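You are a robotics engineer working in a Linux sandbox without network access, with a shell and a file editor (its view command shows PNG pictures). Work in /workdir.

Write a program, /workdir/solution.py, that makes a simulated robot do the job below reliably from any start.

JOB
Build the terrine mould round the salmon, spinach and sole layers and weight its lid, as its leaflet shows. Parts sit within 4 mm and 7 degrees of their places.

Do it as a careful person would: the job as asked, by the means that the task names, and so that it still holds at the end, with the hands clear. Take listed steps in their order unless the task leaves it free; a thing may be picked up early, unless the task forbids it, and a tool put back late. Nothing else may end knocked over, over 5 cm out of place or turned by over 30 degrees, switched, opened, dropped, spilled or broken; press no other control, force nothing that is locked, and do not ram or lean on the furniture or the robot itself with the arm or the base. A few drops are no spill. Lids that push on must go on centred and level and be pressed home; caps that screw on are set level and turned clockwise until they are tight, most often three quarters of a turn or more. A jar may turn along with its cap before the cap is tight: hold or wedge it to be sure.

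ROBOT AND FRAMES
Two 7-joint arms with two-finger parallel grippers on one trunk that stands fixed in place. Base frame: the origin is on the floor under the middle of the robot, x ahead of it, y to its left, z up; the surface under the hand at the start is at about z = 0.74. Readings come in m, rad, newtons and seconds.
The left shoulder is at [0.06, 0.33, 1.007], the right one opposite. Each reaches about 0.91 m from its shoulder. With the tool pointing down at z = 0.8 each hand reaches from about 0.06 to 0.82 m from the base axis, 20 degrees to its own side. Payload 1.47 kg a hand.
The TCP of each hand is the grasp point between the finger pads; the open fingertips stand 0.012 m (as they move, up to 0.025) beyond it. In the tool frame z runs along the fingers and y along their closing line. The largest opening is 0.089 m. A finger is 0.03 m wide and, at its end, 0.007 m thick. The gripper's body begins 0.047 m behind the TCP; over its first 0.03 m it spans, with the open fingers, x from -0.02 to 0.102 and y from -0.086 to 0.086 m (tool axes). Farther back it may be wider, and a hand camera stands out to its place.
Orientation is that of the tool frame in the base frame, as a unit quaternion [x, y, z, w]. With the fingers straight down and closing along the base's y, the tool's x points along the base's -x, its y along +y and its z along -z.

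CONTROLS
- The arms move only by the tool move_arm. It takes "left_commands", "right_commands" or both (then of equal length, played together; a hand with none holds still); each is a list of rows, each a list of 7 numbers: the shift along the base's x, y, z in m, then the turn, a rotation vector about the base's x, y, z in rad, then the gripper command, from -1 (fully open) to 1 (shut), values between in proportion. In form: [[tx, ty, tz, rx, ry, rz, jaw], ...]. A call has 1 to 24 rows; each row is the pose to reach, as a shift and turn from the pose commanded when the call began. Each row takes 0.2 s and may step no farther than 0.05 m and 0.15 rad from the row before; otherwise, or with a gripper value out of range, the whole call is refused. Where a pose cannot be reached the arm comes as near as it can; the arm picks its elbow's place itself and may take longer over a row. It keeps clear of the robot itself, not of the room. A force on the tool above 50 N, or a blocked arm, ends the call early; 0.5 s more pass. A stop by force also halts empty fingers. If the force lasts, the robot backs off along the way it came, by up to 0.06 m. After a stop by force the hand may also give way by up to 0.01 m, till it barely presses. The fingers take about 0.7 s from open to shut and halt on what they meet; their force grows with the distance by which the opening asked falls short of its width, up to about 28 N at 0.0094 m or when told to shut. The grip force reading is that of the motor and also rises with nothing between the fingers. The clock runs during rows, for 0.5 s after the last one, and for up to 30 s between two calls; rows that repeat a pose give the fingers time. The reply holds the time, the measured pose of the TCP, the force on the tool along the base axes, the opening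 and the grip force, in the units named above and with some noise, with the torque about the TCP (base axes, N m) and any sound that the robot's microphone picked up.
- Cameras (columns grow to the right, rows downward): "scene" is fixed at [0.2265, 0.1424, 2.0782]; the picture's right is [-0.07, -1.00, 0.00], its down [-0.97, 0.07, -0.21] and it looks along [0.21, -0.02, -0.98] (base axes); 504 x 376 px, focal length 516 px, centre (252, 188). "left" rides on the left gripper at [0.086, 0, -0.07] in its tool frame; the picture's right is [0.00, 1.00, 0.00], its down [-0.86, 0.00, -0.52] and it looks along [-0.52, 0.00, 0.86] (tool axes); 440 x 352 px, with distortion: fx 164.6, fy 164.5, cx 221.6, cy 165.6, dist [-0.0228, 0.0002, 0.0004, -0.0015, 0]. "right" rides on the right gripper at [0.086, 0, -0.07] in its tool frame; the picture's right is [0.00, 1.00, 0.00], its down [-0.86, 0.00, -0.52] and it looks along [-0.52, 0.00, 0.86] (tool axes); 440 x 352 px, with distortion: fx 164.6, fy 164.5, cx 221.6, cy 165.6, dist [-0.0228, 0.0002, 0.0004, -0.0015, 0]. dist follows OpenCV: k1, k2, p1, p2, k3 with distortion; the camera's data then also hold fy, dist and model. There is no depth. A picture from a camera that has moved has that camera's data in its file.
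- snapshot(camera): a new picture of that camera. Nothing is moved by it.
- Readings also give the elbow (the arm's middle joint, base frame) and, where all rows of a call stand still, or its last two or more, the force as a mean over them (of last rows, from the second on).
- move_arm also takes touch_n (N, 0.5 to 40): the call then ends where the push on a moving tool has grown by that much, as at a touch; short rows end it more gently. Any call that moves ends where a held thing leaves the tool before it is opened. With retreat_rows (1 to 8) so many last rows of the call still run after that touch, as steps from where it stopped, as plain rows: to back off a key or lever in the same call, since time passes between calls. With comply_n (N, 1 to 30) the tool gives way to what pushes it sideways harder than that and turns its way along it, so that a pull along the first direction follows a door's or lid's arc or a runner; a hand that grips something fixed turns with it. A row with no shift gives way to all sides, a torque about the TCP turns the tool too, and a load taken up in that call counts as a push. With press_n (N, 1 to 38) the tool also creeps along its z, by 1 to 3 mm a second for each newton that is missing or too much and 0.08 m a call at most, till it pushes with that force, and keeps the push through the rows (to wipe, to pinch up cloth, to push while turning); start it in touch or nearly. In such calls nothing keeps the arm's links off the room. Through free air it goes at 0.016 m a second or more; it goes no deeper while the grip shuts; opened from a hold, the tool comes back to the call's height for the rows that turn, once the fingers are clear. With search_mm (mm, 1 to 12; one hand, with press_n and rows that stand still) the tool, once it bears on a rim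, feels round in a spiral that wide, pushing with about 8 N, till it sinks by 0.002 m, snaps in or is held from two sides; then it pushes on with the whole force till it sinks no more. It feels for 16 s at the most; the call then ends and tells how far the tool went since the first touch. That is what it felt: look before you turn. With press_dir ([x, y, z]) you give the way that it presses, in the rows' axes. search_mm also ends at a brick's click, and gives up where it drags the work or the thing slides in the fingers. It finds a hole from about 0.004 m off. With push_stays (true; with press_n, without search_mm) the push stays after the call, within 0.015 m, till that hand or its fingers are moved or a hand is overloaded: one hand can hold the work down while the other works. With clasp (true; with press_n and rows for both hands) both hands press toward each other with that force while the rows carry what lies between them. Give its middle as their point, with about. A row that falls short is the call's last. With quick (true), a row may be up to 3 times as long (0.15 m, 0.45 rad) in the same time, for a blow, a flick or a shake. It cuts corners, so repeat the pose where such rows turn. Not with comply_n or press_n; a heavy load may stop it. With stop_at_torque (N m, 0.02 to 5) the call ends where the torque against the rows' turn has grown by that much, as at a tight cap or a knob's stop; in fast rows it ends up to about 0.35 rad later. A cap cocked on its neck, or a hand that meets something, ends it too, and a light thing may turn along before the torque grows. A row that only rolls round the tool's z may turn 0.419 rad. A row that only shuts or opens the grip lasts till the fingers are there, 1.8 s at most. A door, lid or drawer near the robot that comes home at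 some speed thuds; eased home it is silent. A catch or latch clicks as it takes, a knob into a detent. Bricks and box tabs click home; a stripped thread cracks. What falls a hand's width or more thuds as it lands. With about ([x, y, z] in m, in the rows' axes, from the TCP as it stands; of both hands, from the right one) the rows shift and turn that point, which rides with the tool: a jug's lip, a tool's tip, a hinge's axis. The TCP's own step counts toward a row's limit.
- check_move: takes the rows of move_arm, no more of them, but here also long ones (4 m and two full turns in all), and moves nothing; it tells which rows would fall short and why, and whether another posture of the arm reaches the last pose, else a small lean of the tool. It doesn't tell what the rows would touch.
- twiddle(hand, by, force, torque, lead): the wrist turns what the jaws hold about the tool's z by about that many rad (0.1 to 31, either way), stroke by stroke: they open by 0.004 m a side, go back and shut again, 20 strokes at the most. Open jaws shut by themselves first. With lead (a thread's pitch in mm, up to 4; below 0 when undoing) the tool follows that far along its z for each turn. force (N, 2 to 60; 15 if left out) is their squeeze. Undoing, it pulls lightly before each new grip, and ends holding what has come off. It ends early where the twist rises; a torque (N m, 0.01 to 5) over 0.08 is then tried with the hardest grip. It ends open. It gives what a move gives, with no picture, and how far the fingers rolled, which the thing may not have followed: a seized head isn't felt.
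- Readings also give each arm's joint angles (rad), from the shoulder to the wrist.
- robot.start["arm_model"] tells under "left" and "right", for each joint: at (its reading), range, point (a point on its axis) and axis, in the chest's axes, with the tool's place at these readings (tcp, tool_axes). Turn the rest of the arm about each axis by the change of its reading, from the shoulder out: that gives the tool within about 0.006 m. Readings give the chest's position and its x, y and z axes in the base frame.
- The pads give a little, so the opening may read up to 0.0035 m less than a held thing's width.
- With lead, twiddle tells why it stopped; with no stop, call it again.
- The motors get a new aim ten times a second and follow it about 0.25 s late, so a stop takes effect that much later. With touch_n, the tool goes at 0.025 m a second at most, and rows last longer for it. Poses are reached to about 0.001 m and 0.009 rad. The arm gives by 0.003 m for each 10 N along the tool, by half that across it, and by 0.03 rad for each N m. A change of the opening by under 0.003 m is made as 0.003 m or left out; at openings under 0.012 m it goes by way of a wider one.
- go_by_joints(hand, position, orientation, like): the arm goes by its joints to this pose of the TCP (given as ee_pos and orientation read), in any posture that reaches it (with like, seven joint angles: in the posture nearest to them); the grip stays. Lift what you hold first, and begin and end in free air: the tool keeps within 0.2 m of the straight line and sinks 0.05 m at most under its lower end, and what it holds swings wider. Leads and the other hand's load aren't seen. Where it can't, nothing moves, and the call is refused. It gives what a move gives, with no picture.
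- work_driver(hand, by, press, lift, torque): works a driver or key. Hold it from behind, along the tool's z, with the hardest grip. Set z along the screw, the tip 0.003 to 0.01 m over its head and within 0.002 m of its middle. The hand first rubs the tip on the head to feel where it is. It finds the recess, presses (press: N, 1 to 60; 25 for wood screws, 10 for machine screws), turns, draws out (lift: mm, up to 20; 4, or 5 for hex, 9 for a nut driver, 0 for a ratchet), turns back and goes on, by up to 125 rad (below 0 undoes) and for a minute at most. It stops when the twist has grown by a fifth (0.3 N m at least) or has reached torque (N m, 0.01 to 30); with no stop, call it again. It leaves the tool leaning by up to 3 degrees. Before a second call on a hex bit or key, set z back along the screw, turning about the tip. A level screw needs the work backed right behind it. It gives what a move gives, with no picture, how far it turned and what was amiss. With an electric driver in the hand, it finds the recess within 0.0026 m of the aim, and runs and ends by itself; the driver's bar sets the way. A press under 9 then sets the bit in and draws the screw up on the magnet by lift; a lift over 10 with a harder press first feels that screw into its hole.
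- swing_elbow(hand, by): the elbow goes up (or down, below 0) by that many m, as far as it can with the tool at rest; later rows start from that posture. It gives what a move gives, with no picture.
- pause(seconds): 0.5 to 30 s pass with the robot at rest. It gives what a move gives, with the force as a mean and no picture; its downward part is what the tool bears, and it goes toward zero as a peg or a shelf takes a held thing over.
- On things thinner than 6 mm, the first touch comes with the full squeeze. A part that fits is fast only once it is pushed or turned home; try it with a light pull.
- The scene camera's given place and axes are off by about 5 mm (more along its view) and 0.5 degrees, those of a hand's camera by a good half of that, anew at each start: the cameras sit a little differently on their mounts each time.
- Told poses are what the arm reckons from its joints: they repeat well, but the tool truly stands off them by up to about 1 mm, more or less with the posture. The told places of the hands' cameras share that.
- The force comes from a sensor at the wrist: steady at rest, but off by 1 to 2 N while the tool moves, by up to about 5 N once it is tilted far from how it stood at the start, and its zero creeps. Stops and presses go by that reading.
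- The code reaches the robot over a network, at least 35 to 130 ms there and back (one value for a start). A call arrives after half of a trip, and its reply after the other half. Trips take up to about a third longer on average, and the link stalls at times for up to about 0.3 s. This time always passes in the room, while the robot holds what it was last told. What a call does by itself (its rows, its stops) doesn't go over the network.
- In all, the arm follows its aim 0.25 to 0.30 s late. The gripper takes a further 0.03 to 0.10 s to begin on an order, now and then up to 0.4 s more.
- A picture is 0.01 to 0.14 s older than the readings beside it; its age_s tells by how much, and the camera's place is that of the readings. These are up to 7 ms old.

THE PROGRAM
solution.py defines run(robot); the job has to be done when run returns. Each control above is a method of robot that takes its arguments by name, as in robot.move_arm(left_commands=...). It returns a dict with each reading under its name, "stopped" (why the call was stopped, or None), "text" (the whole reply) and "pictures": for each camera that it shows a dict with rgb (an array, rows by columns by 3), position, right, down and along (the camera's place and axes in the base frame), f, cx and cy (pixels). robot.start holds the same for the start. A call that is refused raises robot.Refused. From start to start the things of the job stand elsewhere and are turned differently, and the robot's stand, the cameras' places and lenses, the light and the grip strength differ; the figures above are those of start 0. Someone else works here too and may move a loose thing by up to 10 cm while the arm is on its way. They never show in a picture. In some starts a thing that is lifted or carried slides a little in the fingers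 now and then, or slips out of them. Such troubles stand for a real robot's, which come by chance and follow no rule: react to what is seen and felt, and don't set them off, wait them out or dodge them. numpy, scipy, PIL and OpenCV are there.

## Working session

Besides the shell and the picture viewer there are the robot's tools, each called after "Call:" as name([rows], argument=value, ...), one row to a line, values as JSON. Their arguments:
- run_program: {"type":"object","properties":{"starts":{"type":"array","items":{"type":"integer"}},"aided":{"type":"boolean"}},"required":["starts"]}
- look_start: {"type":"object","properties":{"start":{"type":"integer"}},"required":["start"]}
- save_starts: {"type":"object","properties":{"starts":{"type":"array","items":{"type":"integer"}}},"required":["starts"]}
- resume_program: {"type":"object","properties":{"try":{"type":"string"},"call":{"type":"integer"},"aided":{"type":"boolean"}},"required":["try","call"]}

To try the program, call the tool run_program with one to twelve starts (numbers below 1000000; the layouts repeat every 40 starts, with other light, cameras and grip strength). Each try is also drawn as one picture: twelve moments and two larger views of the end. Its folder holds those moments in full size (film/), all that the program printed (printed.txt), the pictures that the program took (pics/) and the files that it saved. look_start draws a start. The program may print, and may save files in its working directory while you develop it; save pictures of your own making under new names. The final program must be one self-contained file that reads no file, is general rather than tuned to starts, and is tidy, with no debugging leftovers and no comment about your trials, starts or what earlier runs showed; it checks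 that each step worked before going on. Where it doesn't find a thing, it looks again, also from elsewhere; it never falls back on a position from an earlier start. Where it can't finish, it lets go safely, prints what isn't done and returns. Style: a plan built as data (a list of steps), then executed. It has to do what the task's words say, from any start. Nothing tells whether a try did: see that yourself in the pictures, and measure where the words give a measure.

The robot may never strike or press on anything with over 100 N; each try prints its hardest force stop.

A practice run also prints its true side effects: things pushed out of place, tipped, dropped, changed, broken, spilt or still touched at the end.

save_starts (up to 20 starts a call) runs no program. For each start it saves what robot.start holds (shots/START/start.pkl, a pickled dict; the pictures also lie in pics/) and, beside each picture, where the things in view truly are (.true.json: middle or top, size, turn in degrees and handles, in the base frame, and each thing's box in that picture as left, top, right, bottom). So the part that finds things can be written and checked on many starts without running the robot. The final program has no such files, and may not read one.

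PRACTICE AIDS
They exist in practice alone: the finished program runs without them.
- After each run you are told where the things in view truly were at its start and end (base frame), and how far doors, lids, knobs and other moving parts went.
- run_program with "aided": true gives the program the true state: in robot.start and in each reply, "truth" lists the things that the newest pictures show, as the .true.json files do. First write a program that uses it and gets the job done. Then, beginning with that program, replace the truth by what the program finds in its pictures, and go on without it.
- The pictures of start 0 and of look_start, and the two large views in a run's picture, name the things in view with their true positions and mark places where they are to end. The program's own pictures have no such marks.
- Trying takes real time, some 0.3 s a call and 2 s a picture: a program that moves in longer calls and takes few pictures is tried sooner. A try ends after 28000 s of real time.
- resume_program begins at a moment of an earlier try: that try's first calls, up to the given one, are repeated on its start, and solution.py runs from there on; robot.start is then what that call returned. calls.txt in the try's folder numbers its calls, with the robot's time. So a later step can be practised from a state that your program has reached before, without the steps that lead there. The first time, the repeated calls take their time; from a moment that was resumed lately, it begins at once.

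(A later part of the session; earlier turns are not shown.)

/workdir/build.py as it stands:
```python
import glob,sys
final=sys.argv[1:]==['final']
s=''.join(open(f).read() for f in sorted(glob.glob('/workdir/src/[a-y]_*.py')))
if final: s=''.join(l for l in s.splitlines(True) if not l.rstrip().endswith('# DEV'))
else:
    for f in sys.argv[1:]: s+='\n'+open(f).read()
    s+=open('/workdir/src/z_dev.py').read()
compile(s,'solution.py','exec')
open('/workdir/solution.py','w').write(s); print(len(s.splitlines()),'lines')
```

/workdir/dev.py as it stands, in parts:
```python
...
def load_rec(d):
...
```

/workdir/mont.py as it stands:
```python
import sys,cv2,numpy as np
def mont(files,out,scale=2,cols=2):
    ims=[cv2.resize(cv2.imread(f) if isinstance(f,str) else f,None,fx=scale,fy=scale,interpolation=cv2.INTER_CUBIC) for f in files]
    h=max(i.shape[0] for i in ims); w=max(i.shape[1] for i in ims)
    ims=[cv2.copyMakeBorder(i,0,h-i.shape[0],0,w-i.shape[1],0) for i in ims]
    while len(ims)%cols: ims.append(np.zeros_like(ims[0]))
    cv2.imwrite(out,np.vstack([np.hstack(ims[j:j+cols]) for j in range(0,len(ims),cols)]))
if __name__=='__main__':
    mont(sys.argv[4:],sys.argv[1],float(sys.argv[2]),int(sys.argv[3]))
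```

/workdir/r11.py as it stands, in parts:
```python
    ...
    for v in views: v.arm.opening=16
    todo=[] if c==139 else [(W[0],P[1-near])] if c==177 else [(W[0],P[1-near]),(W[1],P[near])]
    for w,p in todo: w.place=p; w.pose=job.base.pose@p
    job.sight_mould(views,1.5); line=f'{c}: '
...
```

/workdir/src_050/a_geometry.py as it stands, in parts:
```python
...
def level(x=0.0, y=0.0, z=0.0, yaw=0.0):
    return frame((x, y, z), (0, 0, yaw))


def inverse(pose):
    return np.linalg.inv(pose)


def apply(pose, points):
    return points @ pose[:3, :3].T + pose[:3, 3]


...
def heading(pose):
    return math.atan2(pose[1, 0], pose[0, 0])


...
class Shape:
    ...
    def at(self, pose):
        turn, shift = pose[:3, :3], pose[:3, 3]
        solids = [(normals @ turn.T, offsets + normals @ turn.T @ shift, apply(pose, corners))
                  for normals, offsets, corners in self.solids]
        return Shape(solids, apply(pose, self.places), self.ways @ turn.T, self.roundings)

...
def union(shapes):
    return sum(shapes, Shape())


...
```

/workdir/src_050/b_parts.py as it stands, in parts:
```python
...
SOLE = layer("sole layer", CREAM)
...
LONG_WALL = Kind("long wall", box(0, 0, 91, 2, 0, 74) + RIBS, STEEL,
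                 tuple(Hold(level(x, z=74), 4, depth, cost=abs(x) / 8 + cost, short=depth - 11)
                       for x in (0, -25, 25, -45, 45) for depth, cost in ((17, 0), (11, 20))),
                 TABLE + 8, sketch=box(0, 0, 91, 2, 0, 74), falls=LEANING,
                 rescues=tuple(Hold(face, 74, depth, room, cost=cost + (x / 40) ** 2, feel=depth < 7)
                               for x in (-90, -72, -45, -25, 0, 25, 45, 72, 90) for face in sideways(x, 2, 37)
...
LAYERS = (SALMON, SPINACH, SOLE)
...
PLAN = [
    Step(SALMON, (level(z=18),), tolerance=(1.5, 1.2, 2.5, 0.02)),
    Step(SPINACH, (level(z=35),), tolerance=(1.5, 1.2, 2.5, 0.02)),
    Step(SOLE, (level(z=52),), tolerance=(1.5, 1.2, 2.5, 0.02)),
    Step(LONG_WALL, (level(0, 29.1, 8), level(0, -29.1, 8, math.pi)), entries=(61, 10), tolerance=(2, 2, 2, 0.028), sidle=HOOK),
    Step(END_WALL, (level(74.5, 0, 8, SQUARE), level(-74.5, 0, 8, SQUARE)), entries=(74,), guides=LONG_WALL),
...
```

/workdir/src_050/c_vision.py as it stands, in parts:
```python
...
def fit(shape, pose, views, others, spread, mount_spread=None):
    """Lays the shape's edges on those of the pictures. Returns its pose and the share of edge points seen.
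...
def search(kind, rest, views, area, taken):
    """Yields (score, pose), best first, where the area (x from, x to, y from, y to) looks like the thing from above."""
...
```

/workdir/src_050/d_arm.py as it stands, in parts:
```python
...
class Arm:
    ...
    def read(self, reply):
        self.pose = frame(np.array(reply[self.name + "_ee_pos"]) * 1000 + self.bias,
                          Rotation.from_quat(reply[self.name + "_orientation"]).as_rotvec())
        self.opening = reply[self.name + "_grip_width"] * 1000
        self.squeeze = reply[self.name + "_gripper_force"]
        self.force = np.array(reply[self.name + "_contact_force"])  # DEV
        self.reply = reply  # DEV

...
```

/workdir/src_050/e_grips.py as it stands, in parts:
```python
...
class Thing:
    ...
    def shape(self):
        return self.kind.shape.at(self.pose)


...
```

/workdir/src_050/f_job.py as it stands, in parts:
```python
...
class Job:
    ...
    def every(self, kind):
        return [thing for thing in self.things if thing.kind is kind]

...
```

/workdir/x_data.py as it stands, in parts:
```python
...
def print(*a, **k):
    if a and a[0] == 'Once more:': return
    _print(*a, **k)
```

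```bash
cd /workdir; sed -i 's/\[(W\[0\],P\[1-near\])\] if c==177/[(W[1],P[near])] if c==177/' r11.py; sed -i 's/    for w,p in todo: w.place=p/    for w in W: w.pose=level(0,0,0)\n    for w,p in todo: w.place=p/' r11.py; OMP_NUM_THREADS=1 python3 r11.py; for f in runs/0{27,28,29,40,46}_*/log.txt; do n=$(grep -c "^CHOOSE long" $f); [ $n -gt 2 ] && { echo $f; grep -h "^INSPECT \(long\|s\)\|^TROUBLE" $f | cut -c9-75; }; done | head -50
```

```text
base yaw 88.69835760525568
139:  sole [ 0.9 -0.2 -0.6] yaw -1 (0.71)
177: near foot 0.6,0.4 yaw 1 top -0.0 (0.70) |  sole [ 2.6 -0.3 -1. ] yaw -12 (0.69)
214: far foot 0.0,0.3 yaw -2 top -0.5 (0.73) | near foot 0.3,0.2 yaw 2 top 3.1 (0.68) |  sole [ 3.1  0.8 -0.3] yaw 3 (0.63)
251: far foot 0.1,0.0 yaw 1 top 4.5 (0.73) | near foot 0.0,0.9 yaw -5 top 0.6 (0.70) |  sole [ 2.7  0.4 -0.4] yaw -17 (0.65)
320: far foot 0.2,0.2 yaw -1 top -0.0 (0.69) | near foot -1.3,0.4 yaw 0 top 3.7 (0.51) |  sole [ 2.7  2.1 -0.3] yaw 12 (0.72)
358: far foot 0.2,0.8 yaw 2 top 0.5 (0.69) | near foot 0.1,0.3 yaw 0 top -0.0 (0.73) |  sole [ 0.5  0.4 -0.7] yaw 10 (0.73)
396: far foot 0.1,0.5 yaw 2 top 0.1 (0.70) | near foot -0.1,1.5 yaw -0 top 0.2 (0.70) |  sole [ 0.5  0.4 -0.4] yaw 10 (0.66)
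runs/027_start208/log.txt
salmon layer 0.83 [ 0.2 -0.1  0.1 10.2]  0.0 1.52/0.98
spinach layer 0.75 [ 0.5 -0.9  0.   3.1]  0.0 1.35/1.03
sole layer 0.75 [ 0.7 -0.3 -0.5  4.2]  0.0 1.37/0.88
long wall 0.73 [-0.4  0.2  7.2  8.3] top -0.2 -6.0 1.22/1.02
long wall 0.72 [0.7 0.3 0.7 9.5] top 0.1 0.0 1.25/0.72
long wall 0.71 [-0.4 -0.1  1.   6.7] top -0.5 0.0 1.04/0.91
long wall 0.73 [0.7 0.5 0.7 7.9] top 0.2 0.0 1.33/0.62
runs/028_start216/log.txt
the right arm was stopped: stopped in row 4 (right hand): the held 
salmon layer 0.8 [-0.4 -0.5  0.3  2.1]  0.0 1.42/1.03
spinach layer 0.77 [ 0.1 -0.3  0.2  3. ]  0.0 1.58/1.04
sole layer 0.63 [-0.2 -0.9 -0.3  4.2]  0.0 0.98/0.76
long wall 0.75 [ 0.4  0.  -0.3  6.2] top -0.0 -1.0 1.16/0.58
the long wall is not in the fingers
long wall 0.74 [-0.3 -0.  -0.   1.6] top 0.0 0.0 1.27/0.73
long wall 0.71 [ 0.3  0.6 -0.2  9.6] top 0.0 0.0 1.54/0.68
the right arm was stopped: stopped in row 5 (right hand): the held 
the end wall has slid to the fingertips
runs/029_start226/log.txt
salmon layer 0.84 [ 0.2 -0.6  0.4  2.1]  0.0 1.51/0.98
spinach layer 0.79 [-1.  0. -0.  4.]  0.0 1.15/0.95
sole layer 0.7 [ 0.6 -0.6 -0.1  4.4]  0.0 1.39/0.72
long wall 0.74 [-0.  -0.9 -0.5  2.3] top -0.9 0.0 1.45/0.77
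long wall 0.74 [-0.4 -0.  -0.5  4.1] top 0.2 0.0 1.13/0.79
long wall 0.73 [-0.2  0.3 -0.2 33.1] top 2.7 0.0 1.03/0.96
long wall 0.72 [ 0.3 -0.6 -0.2  5.5] top -0.6 0.0 1.23/0.76
long wall 0.63 [-0.5  1.2 -0.4 17.1] top -0.0 0.0 1.34/0.79
runs/040_start249/log.txt
salmon layer 0.81 [ 1.5  0.1 -0.5  5.8]  0.0 1.25/0.86
spinach layer 0.77 [-0.1  0.2  0.6  0.7]  0.0 1.36/0.69
sole layer 0.62 [ 0.4 -0.2 -0.5  5.9]  0.0 0.69/0.55
long wall 0.78 [-0.4  1.2  0.2 14.5] top 0.2 0.0 1.08/0.92
long wall 0.7 [-0.4  0.7  0.3  9.2] top 0.1 0.0 1.00/0.92
long wall 0.71 [-0.4  2.   0.  23.5] top 0.3 0.0 1.12/0.56
long wall 0.76 [0.6 0.2 0.6 3.5] top 0.0 0.0 1.32/0.80
long wall 0.64 [-0.8  0.9  0.6 12.2] top -0.0 0.0 0.95/0.56
runs/046_start287/log.txt
salmon layer 0.86 [0.1 0.5 0.2 4.1]  0.0 1.42/1.12
spinach layer 0.66 [ 0.5 -0.9  0.3  4.9]  0.0 1.32/0.89
sole layer 0.55 [ 0.5  0.1 -0.5 10. ]  0.0 1.05/0.63
long wall 0.72 [ 0.7  0.3 -0.   2.4] top 0.4 0.0 1.49/0.84
long wall 0.81 [ 0.3 -0.3  0.  11.2] top -0.8 0.0 1.23/0.68
long wall 0.73 [ 0.5  1.4  0.2 37.5] top 4.2 0.0 0.90/0.70
long wall 0.75 [-0.1  0.9 -0.3  7.2] top 1.1 0.0 1.38/0.99
long wall 0.67 [ 0.1 -0.1 -0.1 11.1] top -0.7 0.0 1.20/0.64
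```

```bash
cd /workdir; sed -n '/^def load_rec/,$p' dev.py | tail -12; cat > r12.py <<'E'
from dev import *
import re
part=int(sys.argv[1]); out=[]
for n,f in enumerate(sorted(sum((glob.glob(f'runs/{p}_*/rec.pkl') for p in sys.argv[2:]),[]))):
    if n%2!=part: continue
    d=f.split('/')[1]; V,F=load_rec(d); L=open(f'runs/{d}/log.txt').read().splitlines()
    seq=[]; looks=[]; walls=[]; place=None; tilt=0
    for l in L:
        if l.startswith('  look'): looks.append((int(l.split()[1]),int(l.split()[3])))
        if l.startswith('CHOOSE long'): place=1 if '-29.1' not in l.split('] [')[1].split(']')[0] else -1; tilt=int(re.search(r'tilt (\S+)',l).group(1)); fresh=True
        if l.startswith('CHOOSE end'): break
        if l.startswith('INSPECT sole'): seq.append((0,[],looks[-2:],0))
        if l.startswith('INSPECT long') and fresh:
            fresh=False; walls=sorted(set(walls+[place])); seq.append((place,walls,looks[-2:],tilt))
    row=[]
    for place,walls,lk,tilt in seq:
        r=F[lk[1][1]]; views=[V[i] for i,_ in lk]
        for v,a in zip(views,r['arms']): v.arm.mount=a[0]
        base=r['result'][0]
        screen=union(LONG_WALL.shape.at(base@level(0,29.1*w,8)) for w in walls)
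        pose,sh=fit(SOLE.shape,base@level(z=52),views,screen,(2,2,.6,.004,.004,.02)); e=inverse(base@level(z=52))@pose
        row.append((place,tilt,e[0,3],e[1,3],heading(e)*1e3,sh))
    out.append((d,row))
pickle.dump(out,open(f'/tmp/sole{part}.pkl','wb'))
E
export OMP_NUM_THREADS=1; python3 r12.py 0 027 028 029 040 046 & python3 r12.py 1 027 028 029 040 046; wait
cat > r13.py <<'E'
import pickle,numpy as np
R=sorted(sum((pickle.load(open(f'/tmp/sole{p}.pkl','rb')) for p in (0,1)),[]))
A=[]
for d,row in R:
    row=row[max(i for i,r in enumerate(row) if r[0]==0):]; s=row[1][0]
    A.append([[r[2]*s,r[3]*s,r[4]] for r in row[:3]])
    if len(row)>3 or max(abs(r[2]) for r in row)>1.6: print(d[9:],'t',row[1][1],row[2][1],' '.join('(%.1f %.1f %.0f)'%(r[2]*s,r[3]*s,r[4]) for r in row))
A=np.array(A); np.set_printoptions(precision=2,suppress=True); print(len(A)); print(A.mean(0)); print(A.std(0)); print('d1',(A[:,1]-A[:,0]).mean(0),(A[:,1]-A[:,0]).std(0),'d2',(A[:,2]-A[:,1]).mean(0),(A[:,2]-A[:,1]).std(0))
E
python3 r13.py
```

```text
    sh=Shape(f['shape'][0],*[x.astype(float) for x in f['shape'][1:]]); vs=[V[i] for i in f['views']]
    for v,(m,o) in zip(vs,f['arms']): v.arm.mount=v.arm.fix@m
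    return sh,vs,Shape(f['others'])
def show_fit(V,f,k=3,start=False):
    sh,vs,oth=fit_parts(V,f); v=vs[0]
    im=cv2.resize(np.clip(v.image[:300,:,::-1],0,255).astype(np.uint8),None,fx=k,fy=k,interpolation=cv2.INTER_CUBIC)
    P,_,_,_=v.profiles(sh.at(f['pose'] if start else f['result'][0]),oth,np.zeros(1))
    for u in v.project(P): cv2.circle(im,tuple(int(a) for a in ((u+.5)*k-.5).round()),1,(0,0,255),-1)
    return im
def kind_of(sh):
    n=len(sh.solids); e=np.ptp(sh.places,axis=0)
    return {9:LONG_WALL,3:CLAMP,4:LID}.get(n) or (END_WALL if e[2]>70 else WEIGHT if e[2]>25 else SALMON)
200 t 0 0 (0.1 -0.4 10) (-1.7 -0.7 10) (-0.0 0.0 6)
203 t 0 0 (0.7 -0.4 4) (-1.7 -1.1 13) (-1.2 -0.9 19)
208 t 0 0 (0.7 -0.3 4) (-0.6 -1.1 12) (0.4 -0.8 11) (0.1 -0.7 6)
220 t 0 15 (0.8 -0.9 6) (-2.1 -1.0 4) (-0.8 -1.3 12)
226 t 0 20 (-0.5 -0.6 -4) (0.6 -2.6 -7) (1.7 0.9 11) (0.9 -0.8 -3)
229 t 0 0 (-0.5 -0.1 -4) (-1.8 -0.4 12) (-0.2 -0.6 13)
249 t 0 0 (0.4 -0.2 6) (1.4 -0.4 6) (-0.3 -0.1 3) (2.0 -0.8 15)
287 t 10 15 (-0.5 -0.1 -9) (1.4 -1.5 2) (1.0 0.7 12) (1.2 1.2 15)
48
[[ 0.24 -0.21  1.03]
 [-0.14 -0.91  7.5 ]
 [ 0.02 -0.21 10.46]]
[[0.58 0.38 4.85]
 [0.88 0.66 6.54]
 [0.62 0.7  6.78]]
d1 [-0.38 -0.7   6.47] [1.04 0.66 5.93] d2 [0.17 0.7  2.96] [0.91 0.86 7.51]
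```

```bash
cd /workdir; cat > r14.py <<'E'
from dev import *
import re
part=int(sys.argv[1]); out=[]
for n,f in enumerate(sorted(sum((glob.glob(f'runs/{p}_*/rec.pkl') for p in sys.argv[2:]),[]))):
    if n%2!=part: continue
    d=f.split('/')[1]; V,F=load_rec(d); L=open(f'runs/{d}/log.txt').read().splitlines()
    on=False; looks=[]; bad=False
    for l in L:
        if l.startswith('CHOOSE long'):
            if on: break
            on=True; s=1 if '-29.1' not in l.split('] [')[1].split(']')[0] else -1; tilt=int(re.search(r'tilt (\S+)',l).group(1))
        if on and l.startswith('  look'): looks.append((int(l.split()[1]),int(l.split()[3])))
        if on and l.startswith('TROUBLE'): bad=True
    if bad: continue
    row=[]
    for (i,k),(h,off) in zip(looks[3:7],((85,level()),(67,level(3,2.5)),(16,level(3,2.5)),(16,level()))):
        r=F[k]; v=V[i]; v.arm.mount=r['arms'][0][0]; base=r['result'][0]@level(yaw=0 if s>0 else math.pi)
        wall=base@level(0,29.1,8+h)@off
        pose,sh=fit(SOLE.shape,base@level(z=52),[v],LONG_WALL.shape.at(wall),(1.5,1.5,.3,.003,.003,.02)); e=inverse(base@level(z=52))@pose
        wp,ws=fit(LONG_WALL.shape,wall,[v],SOLE.shape.at(pose),(1,1,1,.004,.004,.01)); w=inverse(wall)@wp
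        row.append((e[0,3],e[1,3],heading(e)*1e3,sh,w[0,3],w[1,3],heading(w)*1e3,ws))
    out.append((d,tilt,row))
pickle.dump(out,open(f'/tmp/aim{part}.pkl','wb'))
E
export OMP_NUM_THREADS=1; python3 r14.py 0 027 028 029 040 046 & python3 r14.py 1 027 028 029 040 046; wait
python3 - <<'E'
import pickle,numpy as np
np.set_printoptions(precision=2,suppress=True,linewidth=160)
R=sorted(sum((pickle.load(open(f'/tmp/aim{p}.pkl','rb')) for p in (0,1)),[]))
A=np.array([r[2] for r in R]); print(len(A)); print(A.mean(0)); print(A.std(0)); D=np.diff(A,axis=1)[...,:3]; print(D.mean(0)); print(D.std(0))
for r,a,dd in zip(R,A,D):
    if abs(dd[1:,0]).max()>1.2: print(r[0][9:],r[1],a[1,:3],dd[1],dd[2],'wall',a[2,4:7])
E
```

```text
48
[[ 0.53  0.15  2.86  0.73  0.1  -0.34  0.53  0.69]
 [ 0.36 -0.71 -0.01  0.7   0.06 -0.13  1.18  0.66]
 [ 0.21 -0.18  1.39  0.81 -0.1   0.25 -0.52  0.64]
 [-0.4  -0.32  5.65  0.8  -0.14  0.12 -2.6   0.64]]
[[0.92 0.99 7.8  0.12 0.75 0.61 6.22 0.06]
 [0.89 1.46 8.19 0.11 0.38 0.47 5.45 0.05]
 [0.6  0.47 3.9  0.12 0.36 0.54 6.15 0.06]
 [0.77 0.46 5.58 0.11 0.44 0.45 3.61 0.06]]
[[-0.17 -0.86 -2.87]
 [-0.15  0.53  1.4 ]
 [-0.61 -0.14  4.26]]
[[1.04 1.53 9.29]
 [0.82 1.37 8.97]
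 [0.62 0.32 4.8 ]]
200 0 [-0.35 -3.69 -2.87] [-0.45  3.3   8.06] [-1.32 -0.02  1.37] wall [ 0.38  0.4  -1.17]
203 0 [ 0.21 -0.28  0.04] [-0.46  0.05  2.56] [-1.54 -0.56 11.52] wall [ -0.24  -0.06 -10.86]
208 0 [ 0.24 -0.58 -6.17] [-0.26  0.35  8.83] [-1.45  0.04  3.98] wall [-0.06  0.71  0.14]
215 0 [ 0.99 -0.81 -4.27] [-0.2   0.39 -3.91] [-1.26  0.06  7.02] wall [-0.48 -0.7   9.77]
220 0 [ 0.56 -0.34  2.57] [-0.1  -0.48 -1.34] [-2.58 -0.2   8.66] wall [-0.52  0.26  3.76]
221 0 [1.04 0.5  9.9 ] [-1.78 -0.55 -4.98] [-0.47  0.88 18.39] wall [ 0.68  0.61 -1.71]
223 0 [-1.18 -0.66 -5.38] [ 2.12 -0.11  5.63] [-0.53 -0.14  6.46] wall [-0.03  0.53  1.68]
225 0 [ 0.4  -4.03 -2.53] [-0.25  3.93  8.01] [-1.45  0.12  7.3 ] wall [-0.71  0.73 -4.91]
240 0 [ 0.25 -3.08 -6.67] [-0.12  1.4  13.  ] [-1.24  0.11  3.16] wall [-0.25 -0.61 -1.01]
241 0 [-1.22  0.12  3.6 ] [ 1.98 -1.22 -2.71] [-1.    0.25  6.36] wall [-0.23  0.71 -0.99]
242 -10 [-2.4  -2.76 -0.52] [ 1.62  2.96 -0.01] [-0.25 -1.01 19.94] wall [-0.08  1.03 -5.32]
243 0 [ 1.61  0.44 -0.89] [-1.72 -0.02 -1.75] [-0.43 -0.53 11.45] wall [ 0.27  0.86 -0.41]
246 0 [ 2.03 -3.44  4.55] [-2.06  3.01 -4.06] [-0.15 -0.    3.08] wall [ 0.1  -0.46 -5.31]
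248 0 [0.26 0.66 3.16] [-0.07 -0.33 -1.79] [-1.32 -0.3   6.75] wall [-0.08 -0.05  8.46]
249 0 [  1.99  -2.67 -27.17] [-1.95  2.58 35.98] [-1.65 -0.85  5.91] wall [ 0.1   0.78 -3.12]
280 0 [-0.31 -0.26  7.24] [ 1.37  0.41 -6.77] [-0.69 -0.12  3.44] wall [-0.23  0.2  -4.63]
```

```bash
cd /workdir; cat > x_hook.py <<'E'
_insert, _inspect, _choose = Job.insert, Job.inspect, Job.choose
_rng, _n = [], [0]
def insert2(self, thing, grip, step, place):
    if not _rng: _rng.append(np.random.default_rng(int(round((self.base.pose[0, 3] + 3 * abs(self.base.pose[1, 3])) / 25))))
    if thing.kind in LAYERS:
        r = _rng[0]; off = (r.uniform(-2.2, 2.2), r.uniform(-1, 1), 0, r.uniform(-0.01, 0.01))
        print('%.1f' % off[0], end=' '); place = place @ level(*off)
    _insert(self, thing, grip, step, place)
class Done(Exception): pass
def inspect2(self, thing, arm, step, place):
    if thing.kind in LAYERS:
        thing.place, thing.pose = place, self.base.pose @ place; return
    _n[0] += 1
    _inspect(self, thing, arm, step, place)
    print('|', *['%.1f' % apply(inverse(self.base.pose @ min(step.places, key=lambda p: np.linalg.norm((self.base.pose @ p - w.pose)[:3, 3]))) @ w.pose, np.array([0, 0, 74]))[1] for w in self.every(LONG_WALL) if w.handled], end=' ')
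    if _n[0] >= 5: step_places.append(1)
step_places = []
def choose2(self, step):
    if step_places: raise Done()
    return _choose(self, step)
Job.insert, Job.inspect, Job.choose = insert2, inspect2, choose2
del PLAN[4:]
_do = Job.do
def do2(self, step):
    with contextlib.suppress(Done): _do(self, step)
Job.do = do2
Arm.park_ = Arm.park
E
cp x_hook.py x_hookB.py; cat >> x_hookB.py <<'E'
PLAN[3] = replace(PLAN[3], sidle=(level(4, 3), level(4, 1.0, yaw=-0.055), level(0.2, 1.0, yaw=-0.055)))
E
python3 build.py x_hookB.py
```

```text
1474 lines
```

Call:
run_program(starts=[310,311,312,313,314,315,316,317], aided=true)

```text
start 310: the program ran to its end; ended at 360 s after 180 calls; force stops 0; side effects: none; picture: runs/051_start310/film.png
truly, at the start (base frame, m): mould base middle [0.655, -0.019, 0.749], turned -86.0 degrees; long wall middle [0.61, 0.261, 0.785], turned -84.0 degrees; end wall middle [0.558, 0.301, 0.785], turned -84.0 degrees; wall clamp middle [0.466, 0.29, 0.749], turned -152.0 degrees; long wall middle [0.658, 0.266, 0.785], turned -84.0 degrees; end wall middle [0.567, 0.211, 0.785], turned -84.0 degrees; wall clamp middle [0.746, 0.14, 0.757], turned -53.0 degrees; salmon layer middle [0.566, -0.278, 0.752], turned -92.0 degrees; spinach layer middle [0.644, -0.281, 0.752], turned -92.0 degrees; sole layer middle [0.488, -0.275, 0.752], turned -92.0 degrees; press lid middle [0.473, -0.05, 0.759], turned -65.0 degrees; press weight middle [0.755, -0.102, 0.755], turned 0.0 degrees; press weight middle [0.551, 0.069, 0.755], turned -150.0 degrees; fillet tray middle [0.566, -0.278, 0.744], turned -92.0 degrees; draining rack middle [0.586, 0.259, 0.75], turned -84.0 degrees; wire rack middle [0.506, 0.49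, 0.755], turned -90.0 degrees
truly, at the end (base frame, m): mould base middle [0.655, -0.019, 0.749], turned -86.0 degrees; long wall middle [0.626, -0.021, 0.785], turned 94.0 degrees; end wall middle [0.558, 0.301, 0.785], turned -84.0 degrees; wall clamp middle [0.466, 0.29, 0.749], turned -152.0 degrees; long wall middle [0.684, -0.017, 0.785], turned 94.0 degrees; end wall middle [0.567, 0.211, 0.785], turned -84.0 degrees; wall clamp middle [0.746, 0.14, 0.757], turned -53.0 degrees; sole layer middle [0.654, -0.018, 0.8], turned -84.0 degrees; press lid middle [0.473, -0.05, 0.759], turned -65.0 degrees; press weight middle [0.755, -0.102, 0.755], turned 0.0 degrees; press weight middle [0.551, 0.069, 0.755], turned -150.0 degrees; wire rack middle [0.506, 0.49, 0.755], turned -90.0 degrees; wood chip cup middle [0.474, 0.637, 0.75], turned -90.0 degrees; spirit burner middle [0.556, 0.637, 0.758], turned -90.0 degrees; fillet tray middle [0.566, -0.278, 0.744], turned -92.0 degrees; drip plate middle [0.666, 0.495, 0.757], turned -90.0 degrees
1.5 -2.1 1.7 | -0.8 | -0.5 0.0 The mould is built.

start 311: the program ran to its end; ended at 350 s after 180 calls; force stops 0; side effects: none; picture: runs/051_start311/film.png
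truly, at the start (base frame, m): mould base middle [0.588, -0.034, 0.749], turned -87.0 degrees; long wall middle [0.559, 0.233, 0.785], turned -93.0 degrees; end wall middle [0.514, 0.281, 0.785], turned -93.0 degrees; wall clamp middle [0.69, 0.167, 0.757], turned -31.0 degrees; long wall middle [0.607, 0.23, 0.785], turned -93.0 degrees; end wall middle [0.509, 0.191, 0.785], turned -93.0 degrees; wall clamp middle [0.384, 0.171, 0.757], turned -130.0 degrees; salmon layer middle [0.598, -0.269, 0.752], turned -97.0 degrees; spinach layer middle [0.675, -0.278, 0.752], turned -97.0 degrees; sole layer middle [0.52, -0.26, 0.752], turned -97.0 degrees; press lid middle [0.418, 0.025, 0.759], turned -68.0 degrees; press weight middle [0.715, 0.066, 0.755], turned 24.0 degrees; press weight middle [0.728, -0.068, 0.755], turned -125.0 degrees; wood chip cup middle [0.424, 0.637, 0.75], turned -90.0 degrees; spirit burner middle [0.506, 0.637, 0.758], turned -90.0 degrees; sardine middle [0.433, 0.773, 0.752], turned -90.0 degrees
truly, at the end (base frame, m): mould base middle [0.588, -0.034, 0.749], turned -87.0 degrees; long wall middle [0.559, -0.035, 0.785], turned 93.0 degrees; end wall middle [0.514, 0.281, 0.785], turned -93.0 degrees; wall clamp middle [0.69, 0.167, 0.757], turned -31.0 degrees; long wall middle [0.617, -0.032, 0.785], turned -87.0 degrees; end wall middle [0.509, 0.191, 0.785], turned -93.0 degrees; wall clamp middle [0.384, 0.171, 0.757], turned -130.0 degrees; salmon layer middle [0.588, -0.034, 0.766], turned -86.0 degrees; spinach layer middle [0.587, -0.034, 0.783], turned 94.0 degrees; sole layer middle [0.588, -0.034, 0.8], turned -86.0 degrees; press lid middle [0.418, 0.025, 0.759], turned -68.0 degrees; press weight middle [0.715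, 0.066, 0.755], turned 24.0 degrees; press weight middle [0.728, -0.068, 0.755], turned -125.0 degrees; drip plate middle [0.616, 0.495, 0.757], turned -90.0 degrees; draining rack middle [0.535, 0.234, 0.75], turned -93.0 degrees; fillet tray middle [0.598, -0.269, 0.744], turned -97.0 degrees
0.9 -0.8 -2.2 | -0.7 | -0.7 2.0 The mould is built.

start 312: the program ran to its end; ended at 414 s after 222 calls; force stops 0; side effects: none; picture: runs/051_start312/film.png
truly, at the start (base frame, m): mould base middle [0.542, -0.092, 0.749], turned -87.0 degrees; long wall middle [0.533, 0.173, 0.785], turned -84.0 degrees; end wall middle [0.481, 0.213, 0.785], turned -84.0 degrees; wall clamp middle [0.336, 0.154, 0.757], turned 132.0 degrees; long wall middle [0.581, 0.177, 0.785], turned -84.0 degrees; end wall middle [0.489, 0.123, 0.785], turned -84.0 degrees; wall clamp middle [0.645, -0.105, 0.757], turned 158.0 degrees; salmon layer middle [0.478, -0.316, 0.752], turned -92.0 degrees; spinach layer middle [0.556, -0.319, 0.752], turned -92.0 degrees; sole layer middle [0.4, -0.312, 0.752], turned -92.0 degrees; press lid middle [0.417, -0.077, 0.759], turned 72.0 degrees; press weight middle [0.666, -0.223, 0.755], turned 70.0 degrees; press weight middle [0.756, 0.104, 0.755], turned 13.0 degrees; fillet tray middle [0.478, -0.316, 0.744], turned -92.0 degrees; draining rack middle [0.509, 0.17, 0.75], turned -84.0 degrees
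truly, at the end (base frame, m): mould base middle [0.542, -0.092, 0.749], turned -87.0 degrees; long wall middle [0.512, -0.093, 0.785], turned 93.0 degrees; end wall middle [0.481, 0.213, 0.785], turned -84.0 degrees; wall clamp middle [0.336, 0.154, 0.757], turned 132.0 degrees; long wall middle [0.571, -0.091, 0.785], turned -87.0 degrees; end wall middle [0.489, 0.123, 0.785], turned -84.0 degrees; wall clamp middle [0.645, -0.105, 0.757], turned 158.0 degrees; salmon layer middle [0.542, -0.092, 0.766], turned -87.0 degrees; spinach layer middle [0.542, -0.092, 0.783], turned -87.0 degrees; sole layer middle [0.542, -0.092, 0.8], turned -86.0 degrees; press lid middle [0.417, -0.077, 0.759], turned 72.0 degrees; press weight middle [0.666, -0.223, 0.755], turned 70.0 degrees; press weight middle [0.756, 0.104, 0.755], turned 13.0 degrees; wire rack middle [0.406, 0.44, 0.755], turned -90.0 degrees; wood chip cup middle [0.374, 0.587, 0.75], turned -90.0 degrees; spirit burner middle [0.456, 0.587, 0.758], turned -90.0 degrees
-0.2 -1.1 1.1 | 0.7 | 4.0 -0.6 | 0.2 -0.2 The mould is built.

start 313: the program ran to its end; ended at 350 s after 179 calls; force stops 0; side effects: none; picture: runs/051_start313/film.png
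truly, at the start (base frame, m): mould base middle [0.657, -0.145, 0.749], turned -40.0 degrees; long wall middle [0.62, 0.115, 0.785], turned -90.0 degrees; end wall middle [0.572, 0.16, 0.785], turned -90.0 degrees; wall clamp middle [0.727, 0.169, 0.757], turned -7.0 degrees; long wall middle [0.668, 0.115, 0.785], turned -90.0 degrees; end wall middle [0.572, 0.07, 0.785], turned -90.0 degrees; wall clamp middle [0.45, -0.017, 0.757], turned -37.0 degrees; salmon layer middle [0.675, -0.365, 0.752], turned -90.0 degrees; spinach layer middle [0.753, -0.364, 0.752], turned -90.0 degrees; sole layer middle [0.597, -0.365, 0.752], turned -90.0 degrees; press lid middle [0.472, -0.138, 0.759], turned 62.0 degrees; press weight middle [0.754, 0.07, 0.755], turned -146.0 degrees; press weight middle [0.743, 0.004, 0.755], turned -109.0 degrees; draining rack middle [0.596, 0.115, 0.75], turned -90.0 degrees; fillet tray middle [0.675, -0.365, 0.744], turned -90.0 degrees; wire rack middle [0.506, 0.39, 0.755], turned -90.0 degrees
truly, at the end (base frame, m): mould base middle [0.657, -0.145, 0.749], turned -40.0 degrees; long wall middle [0.675, -0.122, 0.785], turned -40.0 degrees; end wall middle [0.572, 0.16, 0.785], turned -90.0 degrees; wall clamp middle [0.727, 0.169, 0.757], turned -7.0 degrees; long wall middle [0.637, -0.167, 0.785], turned 140.0 degrees; end wall middle [0.572, 0.07, 0.785], turned -90.0 degrees; wall clamp middle [0.45, -0.017, 0.757], turned -37.0 degrees; spinach layer middle [0.656, -0.143, 0.783], turned -39.0 degrees; sole layer middle [0.658, -0.145, 0.8], turned -38.0 degrees; press lid middle [0.472, -0.138, 0.759], turned 62.0 degrees; press weight middle [0.754, 0.07, 0.755], turned -146.0 degrees; press weight middle [0.743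, 0.004, 0.755], turned -109.0 degrees; wire rack middle [0.506, 0.39, 0.755], turned -90.0 degrees; spirit burner middle [0.556, 0.537, 0.758], turned -90.0 degrees; drip plate middle [0.666, 0.395, 0.757], turned -90.0 degrees; fillet tray middle [0.675, -0.365, 0.744], turned -90.0 degrees
-1.7 2.1 -1.5 | 0.1 | 0.1 0.5 The mould is built.

start 314: the program ran to its end; ended at 338 s after 179 calls; force stops 0; side effects: none; picture: runs/051_start314/film.png
truly, at the start (base frame, m): mould base middle [0.534, 0.002, 0.749], turned -88.0 degrees; long wall middle [0.589, 0.262, 0.785], turned -100.0 degrees; end wall middle [0.55, 0.315, 0.785], turned -100.0 degrees; wall clamp middle [0.407, 0.324, 0.757], turned -32.0 degrees; long wall middle [0.636, 0.254, 0.785], turned -100.0 degrees; end wall middle [0.534, 0.227, 0.785], turned -100.0 degrees; wall clamp middle [0.419, 0.127, 0.757], turned -175.0 degrees; salmon layer middle [0.518, -0.227, 0.752], turned -87.0 degrees; spinach layer middle [0.596, -0.223, 0.752], turned -87.0 degrees; sole layer middle [0.44, -0.23, 0.752], turned -87.0 degrees; press lid middle [0.396, -0.011, 0.759], turned -141.0 degrees; press weight middle [0.683, 0.056, 0.755], turned -124.0 degrees; press weight middle [0.66, -0.012, 0.755], turned -173.0 degrees; fillet tray middle [0.518, -0.227, 0.744], turned -87.0 degrees; draining rack middle [0.565, 0.267, 0.75], turned -100.0 degrees
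truly, at the end (base frame, m): mould base middle [0.534, 0.002, 0.749], turned -88.0 degrees; long wall middle [0.505, 0.001, 0.785], turned 92.0 degrees; end wall middle [0.55, 0.315, 0.785], turned -100.0 degrees; wall clamp middle [0.407, 0.324, 0.757], turned -32.0 degrees; long wall middle [0.563, 0.002, 0.785], turned -88.0 degrees; end wall middle [0.534, 0.227, 0.785], turned -100.0 degrees; wall clamp middle [0.419, 0.127, 0.757], turned -175.0 degrees; spinach layer middle [0.533, 0.002, 0.783], turned -88.0 degrees; sole layer middle [0.532, 0.002, 0.8], turned -89.0 degrees; press lid middle [0.396, -0.011, 0.759], turned -141.0 degrees; press weight middle [0.683, 0.056, 0.755], turned -124.0 degrees; press weight middle [0.66, -0.012, 0.755], turned -173.0 degrees; wire rack middle [0.406, 0.54, 0.755], turned -90.0 degrees; drip plate middle [0.566, 0.545, 0.757], turned -90.0 degrees; spirit burner middle [0.456, 0.687, 0.758], turned -90.0 degrees; press ram middle [0.561, -0.678, 0.789], turned -90.0 degrees
-0.6 0.7 1.5 | -0.6 | -0.1 -0.1 The mould is built.

start 315: the program ran to its end; ended at 342 s after 179 calls; force stops 0; side effects: none; picture: runs/051_start315/film.png
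truly, at the start (base frame, m): mould base middle [0.499, -0.14, 0.749], turned -88.0 degrees; long wall middle [0.491, 0.103, 0.785], turned -87.0 degrees; end wall middle [0.441, 0.145, 0.785], turned -87.0 degrees; wall clamp middle [0.409, 0.238, 0.757], turned 106.0 degrees; long wall middle [0.539, 0.105, 0.785], turned -87.0 degrees; end wall middle [0.446, 0.055, 0.785], turned -87.0 degrees; wall clamp middle [0.349, 0.053, 0.761], turned 130.0 degrees; salmon layer middle [0.532, -0.377, 0.752], turned -88.0 degrees; spinach layer middle [0.61, -0.374, 0.752], turned -88.0 degrees; sole layer middle [0.454, -0.38, 0.752], turned -88.0 degrees; press lid middle [0.366, -0.189, 0.759], turned -76.0 degrees; press weight middle [0.7, -0.176, 0.755], turned 170.0 degrees; press weight middle [0.59, -0.043, 0.755], turned -84.0 degrees; draining rack middle [0.467, 0.101, 0.75], turned -87.0 degrees; fillet tray middle [0.532, -0.377, 0.744], turned -88.0 degrees; wire rack middle [0.406, 0.39, 0.755], turned -90.0 degrees
truly, at the end (base frame, m): mould base middle [0.499, -0.14, 0.749], turned -88.0 degrees; long wall middle [0.47, -0.141, 0.785], turned 92.0 degrees; end wall middle [0.441, 0.145, 0.785], turned -87.0 degrees; wall clamp middle [0.409, 0.238, 0.757], turned 106.0 degrees; long wall middle [0.528, -0.14, 0.785], turned -89.0 degrees; end wall middle [0.446, 0.055, 0.785], turned -87.0 degrees; wall clamp middle [0.349, 0.053, 0.761], turned 130.0 degrees; salmon layer middle [0.498, -0.14, 0.766], turned -88.0 degrees; spinach layer middle [0.498, -0.139, 0.783], turned -88.0 degrees; sole layer middle [0.498, -0.14, 0.8], turned -88.0 degrees; press lid middle [0.366, -0.189, 0.759], turned -76.0 degrees; press weight middle [0.7, -0.176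, 0.755], turned 170.0 degrees; press weight middle [0.59, -0.043, 0.755], turned -84.0 degrees; wood chip cup middle [0.374, 0.537, 0.75], turned -90.0 degrees; wire rack middle [0.406, 0.39, 0.755], turned -90.0 degrees; spirit burner middle [0.456, 0.537, 0.758], turned -90.0 degrees
0.9 0.9 2.1 | -0.7 | -0.6 0.5 The mould is built.

start 316: the program ran to its end; ended at 358 s after 180 calls; force stops 0; side effects: none; picture: runs/051_start316/film.png
truly, at the start (base frame, m): mould base middle [0.609, -0.024, 0.749], turned -92.0 degrees; long wall middle [0.648, 0.24, 0.785], turned -92.0 degrees; end wall middle [0.602, 0.287, 0.785], turned -92.0 degrees; wall clamp middle [0.466, 0.104, 0.757], turned -29.0 degrees; long wall middle [0.696, 0.239, 0.785], turned -92.0 degrees; end wall middle [0.599, 0.197, 0.785], turned -92.0 degrees; wall clamp middle [0.463, 0.245, 0.757], turned -164.0 degrees; salmon layer middle [0.654, -0.258, 0.752], turned -85.0 degrees; spinach layer middle [0.731, -0.251, 0.752], turned -85.0 degrees; sole layer middle [0.576, -0.265, 0.752], turned -85.0 degrees; press lid middle [0.481, -0.037, 0.759], turned 91.0 degrees; press weight middle [0.809, 0.152, 0.755], turned 13.0 degrees; press weight middle [0.706, -0.113, 0.755], turned -114.0 degrees; draining rack middle [0.624, 0.241, 0.75], turned -92.0 degrees
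truly, at the end (base frame, m): mould base middle [0.609, -0.024, 0.749], turned -92.0 degrees; long wall middle [0.579, -0.023, 0.785], turned 87.0 degrees; end wall middle [0.602, 0.287, 0.785], turned -92.0 degrees; wall clamp middle [0.466, 0.104, 0.757], turned -29.0 degrees; long wall middle [0.637, -0.026, 0.785], turned -92.0 degrees; end wall middle [0.599, 0.197, 0.785], turned -92.0 degrees; wall clamp middle [0.463, 0.245, 0.757], turned -164.0 degrees; sole layer middle [0.608, -0.025, 0.8], turned -92.0 degrees; press lid middle [0.481, -0.037, 0.759], turned 91.0 degrees; press weight middle [0.809, 0.152, 0.755], turned 13.0 degrees; press weight middle [0.706, -0.113, 0.755], turned -114.0 degrees; wire rack middle [0.506, 0.49, 0.755], turned -90.0 degrees; wood chip cup middle [0.474, 0.637, 0.75], turned -90.0 degrees; spirit burner middle [0.556, 0.637, 0.758], turned -90.0 degrees; drip plate middle [0.666, 0.495, 0.757], turned -90.0 degrees; sardine middle [0.483, 0.773, 0.752], turned -90.0 degrees
0.9 -0.8 -2.2 | 0.7 | 0.7 -0.4 The mould is built.

start 317: the program ran to its end; ended at 405 s after 217 calls; force stops 0; side effects: none; picture: runs/051_start317/film.png
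truly, at the start (base frame, m): mould base middle [0.649, 0.039, 0.749], turned -88.0 degrees; long wall middle [0.62, 0.265, 0.785], turned -90.0 degrees; end wall middle [0.572, 0.31, 0.785], turned -90.0 degrees; wall clamp middle [0.438, 0.149, 0.757], turned 168.0 degrees; long wall middle [0.668, 0.265, 0.785], turned -90.0 degrees; end wall middle [0.572, 0.22, 0.785], turned -90.0 degrees; wall clamp middle [0.741, 0.166, 0.757], turned 163.0 degrees; salmon layer middle [0.566, -0.208, 0.752], turned -81.0 degrees; spinach layer middle [0.643, -0.196, 0.752], turned -81.0 degrees; sole layer middle [0.489, -0.22, 0.752], turned -81.0 degrees; press lid middle [0.53, 0.027, 0.759], turned 110.0 degrees; press weight middle [0.77, -0.103, 0.755], turned -95.0 degrees; press weight middle [0.773, 0.02, 0.755], turned -29.0 degrees; fillet tray middle [0.566, -0.208, 0.744], turned -81.0 degrees; draining rack middle [0.596, 0.265, 0.75], turned -90.0 degrees
truly, at the end (base frame, m): mould base middle [0.649, 0.039, 0.749], turned -88.0 degrees; long wall middle [0.619, 0.038, 0.785], turned 92.0 degrees; end wall middle [0.572, 0.31, 0.785], turned -90.0 degrees; wall clamp middle [0.438, 0.149, 0.757], turned 168.0 degrees; long wall middle [0.679, 0.04, 0.785], turned -88.0 degrees; end wall middle [0.572, 0.22, 0.785], turned -90.0 degrees; wall clamp middle [0.741, 0.166, 0.757], turned 163.0 degrees; sole layer middle [0.649, 0.036, 0.8], turned -88.0 degrees; press lid middle [0.53, 0.027, 0.759], turned 110.0 degrees; press weight middle [0.77, -0.103, 0.755], turned -95.0 degrees; press weight middle [0.773, 0.02, 0.755], turned -29.0 degrees; wire rack middle [0.506, 0.54, 0.755], turned -90.0 degrees; wood chip cup middle [0.474, 0.687, 0.75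], turned -90.0 degrees; spirit burner middle [0.556, 0.687, 0.758], turned -90.0 degrees; draining rack middle [0.596, 0.265, 0.75], turned -90.0 degrees; drip plate middle [0.666, 0.545, 0.757], turned -90.0 degrees
1.8 -0.1 -2.0 | -1.1 | 4.8 -0.2 | -0.5 3.4 The mould is built.
```

```bash
cd /workdir && diff -r src src_050 && echo same_src; python3 build.py final && cmp solution.py /tmp/final_050.py && echo identical_to_050; python3 lint.py 2>/dev/null; wc -l solution.py; ls
```

```text
same_src
1390 lines
identical_to_050
unused def run
attrs never read set()
long lines []
[]
1390 solution.py
an.py
b1.py
b2.py
b3.py
ba.pkl
ba.py
bench.py
build.py
c1.py
c2.pkl
c2.py
c3.py
chk.py
d1.py
d10.py
d2.py
d3.py
d4.py
d5.pkl
d5.py
d6.pkl
d6.py
d7.py
d8.py
d9.py
dev.py
dims.py
dr.py
e1.py
e2.py
ev.py
explore_lib.py
feat.py
ik.py
lf.py
lg.py
lg2.py
lint.py
m1.py
meas.py
mont.py
mv.py
o1
o2
par1.pkl
par2.pkl
pics
q1.py
q10.py
q11.py
q12.py
q13.py
q14.py
q15.py
q2.py
q3.py
q4.py
q5.py
q6.py
q7.py
q8.py
q9.py
r1.py
r10.py
r11.py
r12.py
r13.py
r14.py
r2.py
r3.py
r4.py
r5.py
r6.py
r7.py
r8.py
r9.py
replay.py
runs
s1.py
shots
solution.py
src
src_015
src_016
src_019
src_022
src_026
src_029
src_039
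src_042
src_044
src_046
src_050
start0
sub.py
t1.py
t10.py
t11.py
t12.py
t2.py
t3.py
t4.py
t5.py
t6.py
t7.py
t8.py
t9.py
tab.py
v
w1.py
w2.py
w3.py
w4.py
x_data.py
x_dent.py
x_drops.py
x_hook.py
x_hookB.py
x_inject.py
x_over.py
x_profile.py
x_resume.py
x_shift.py
```

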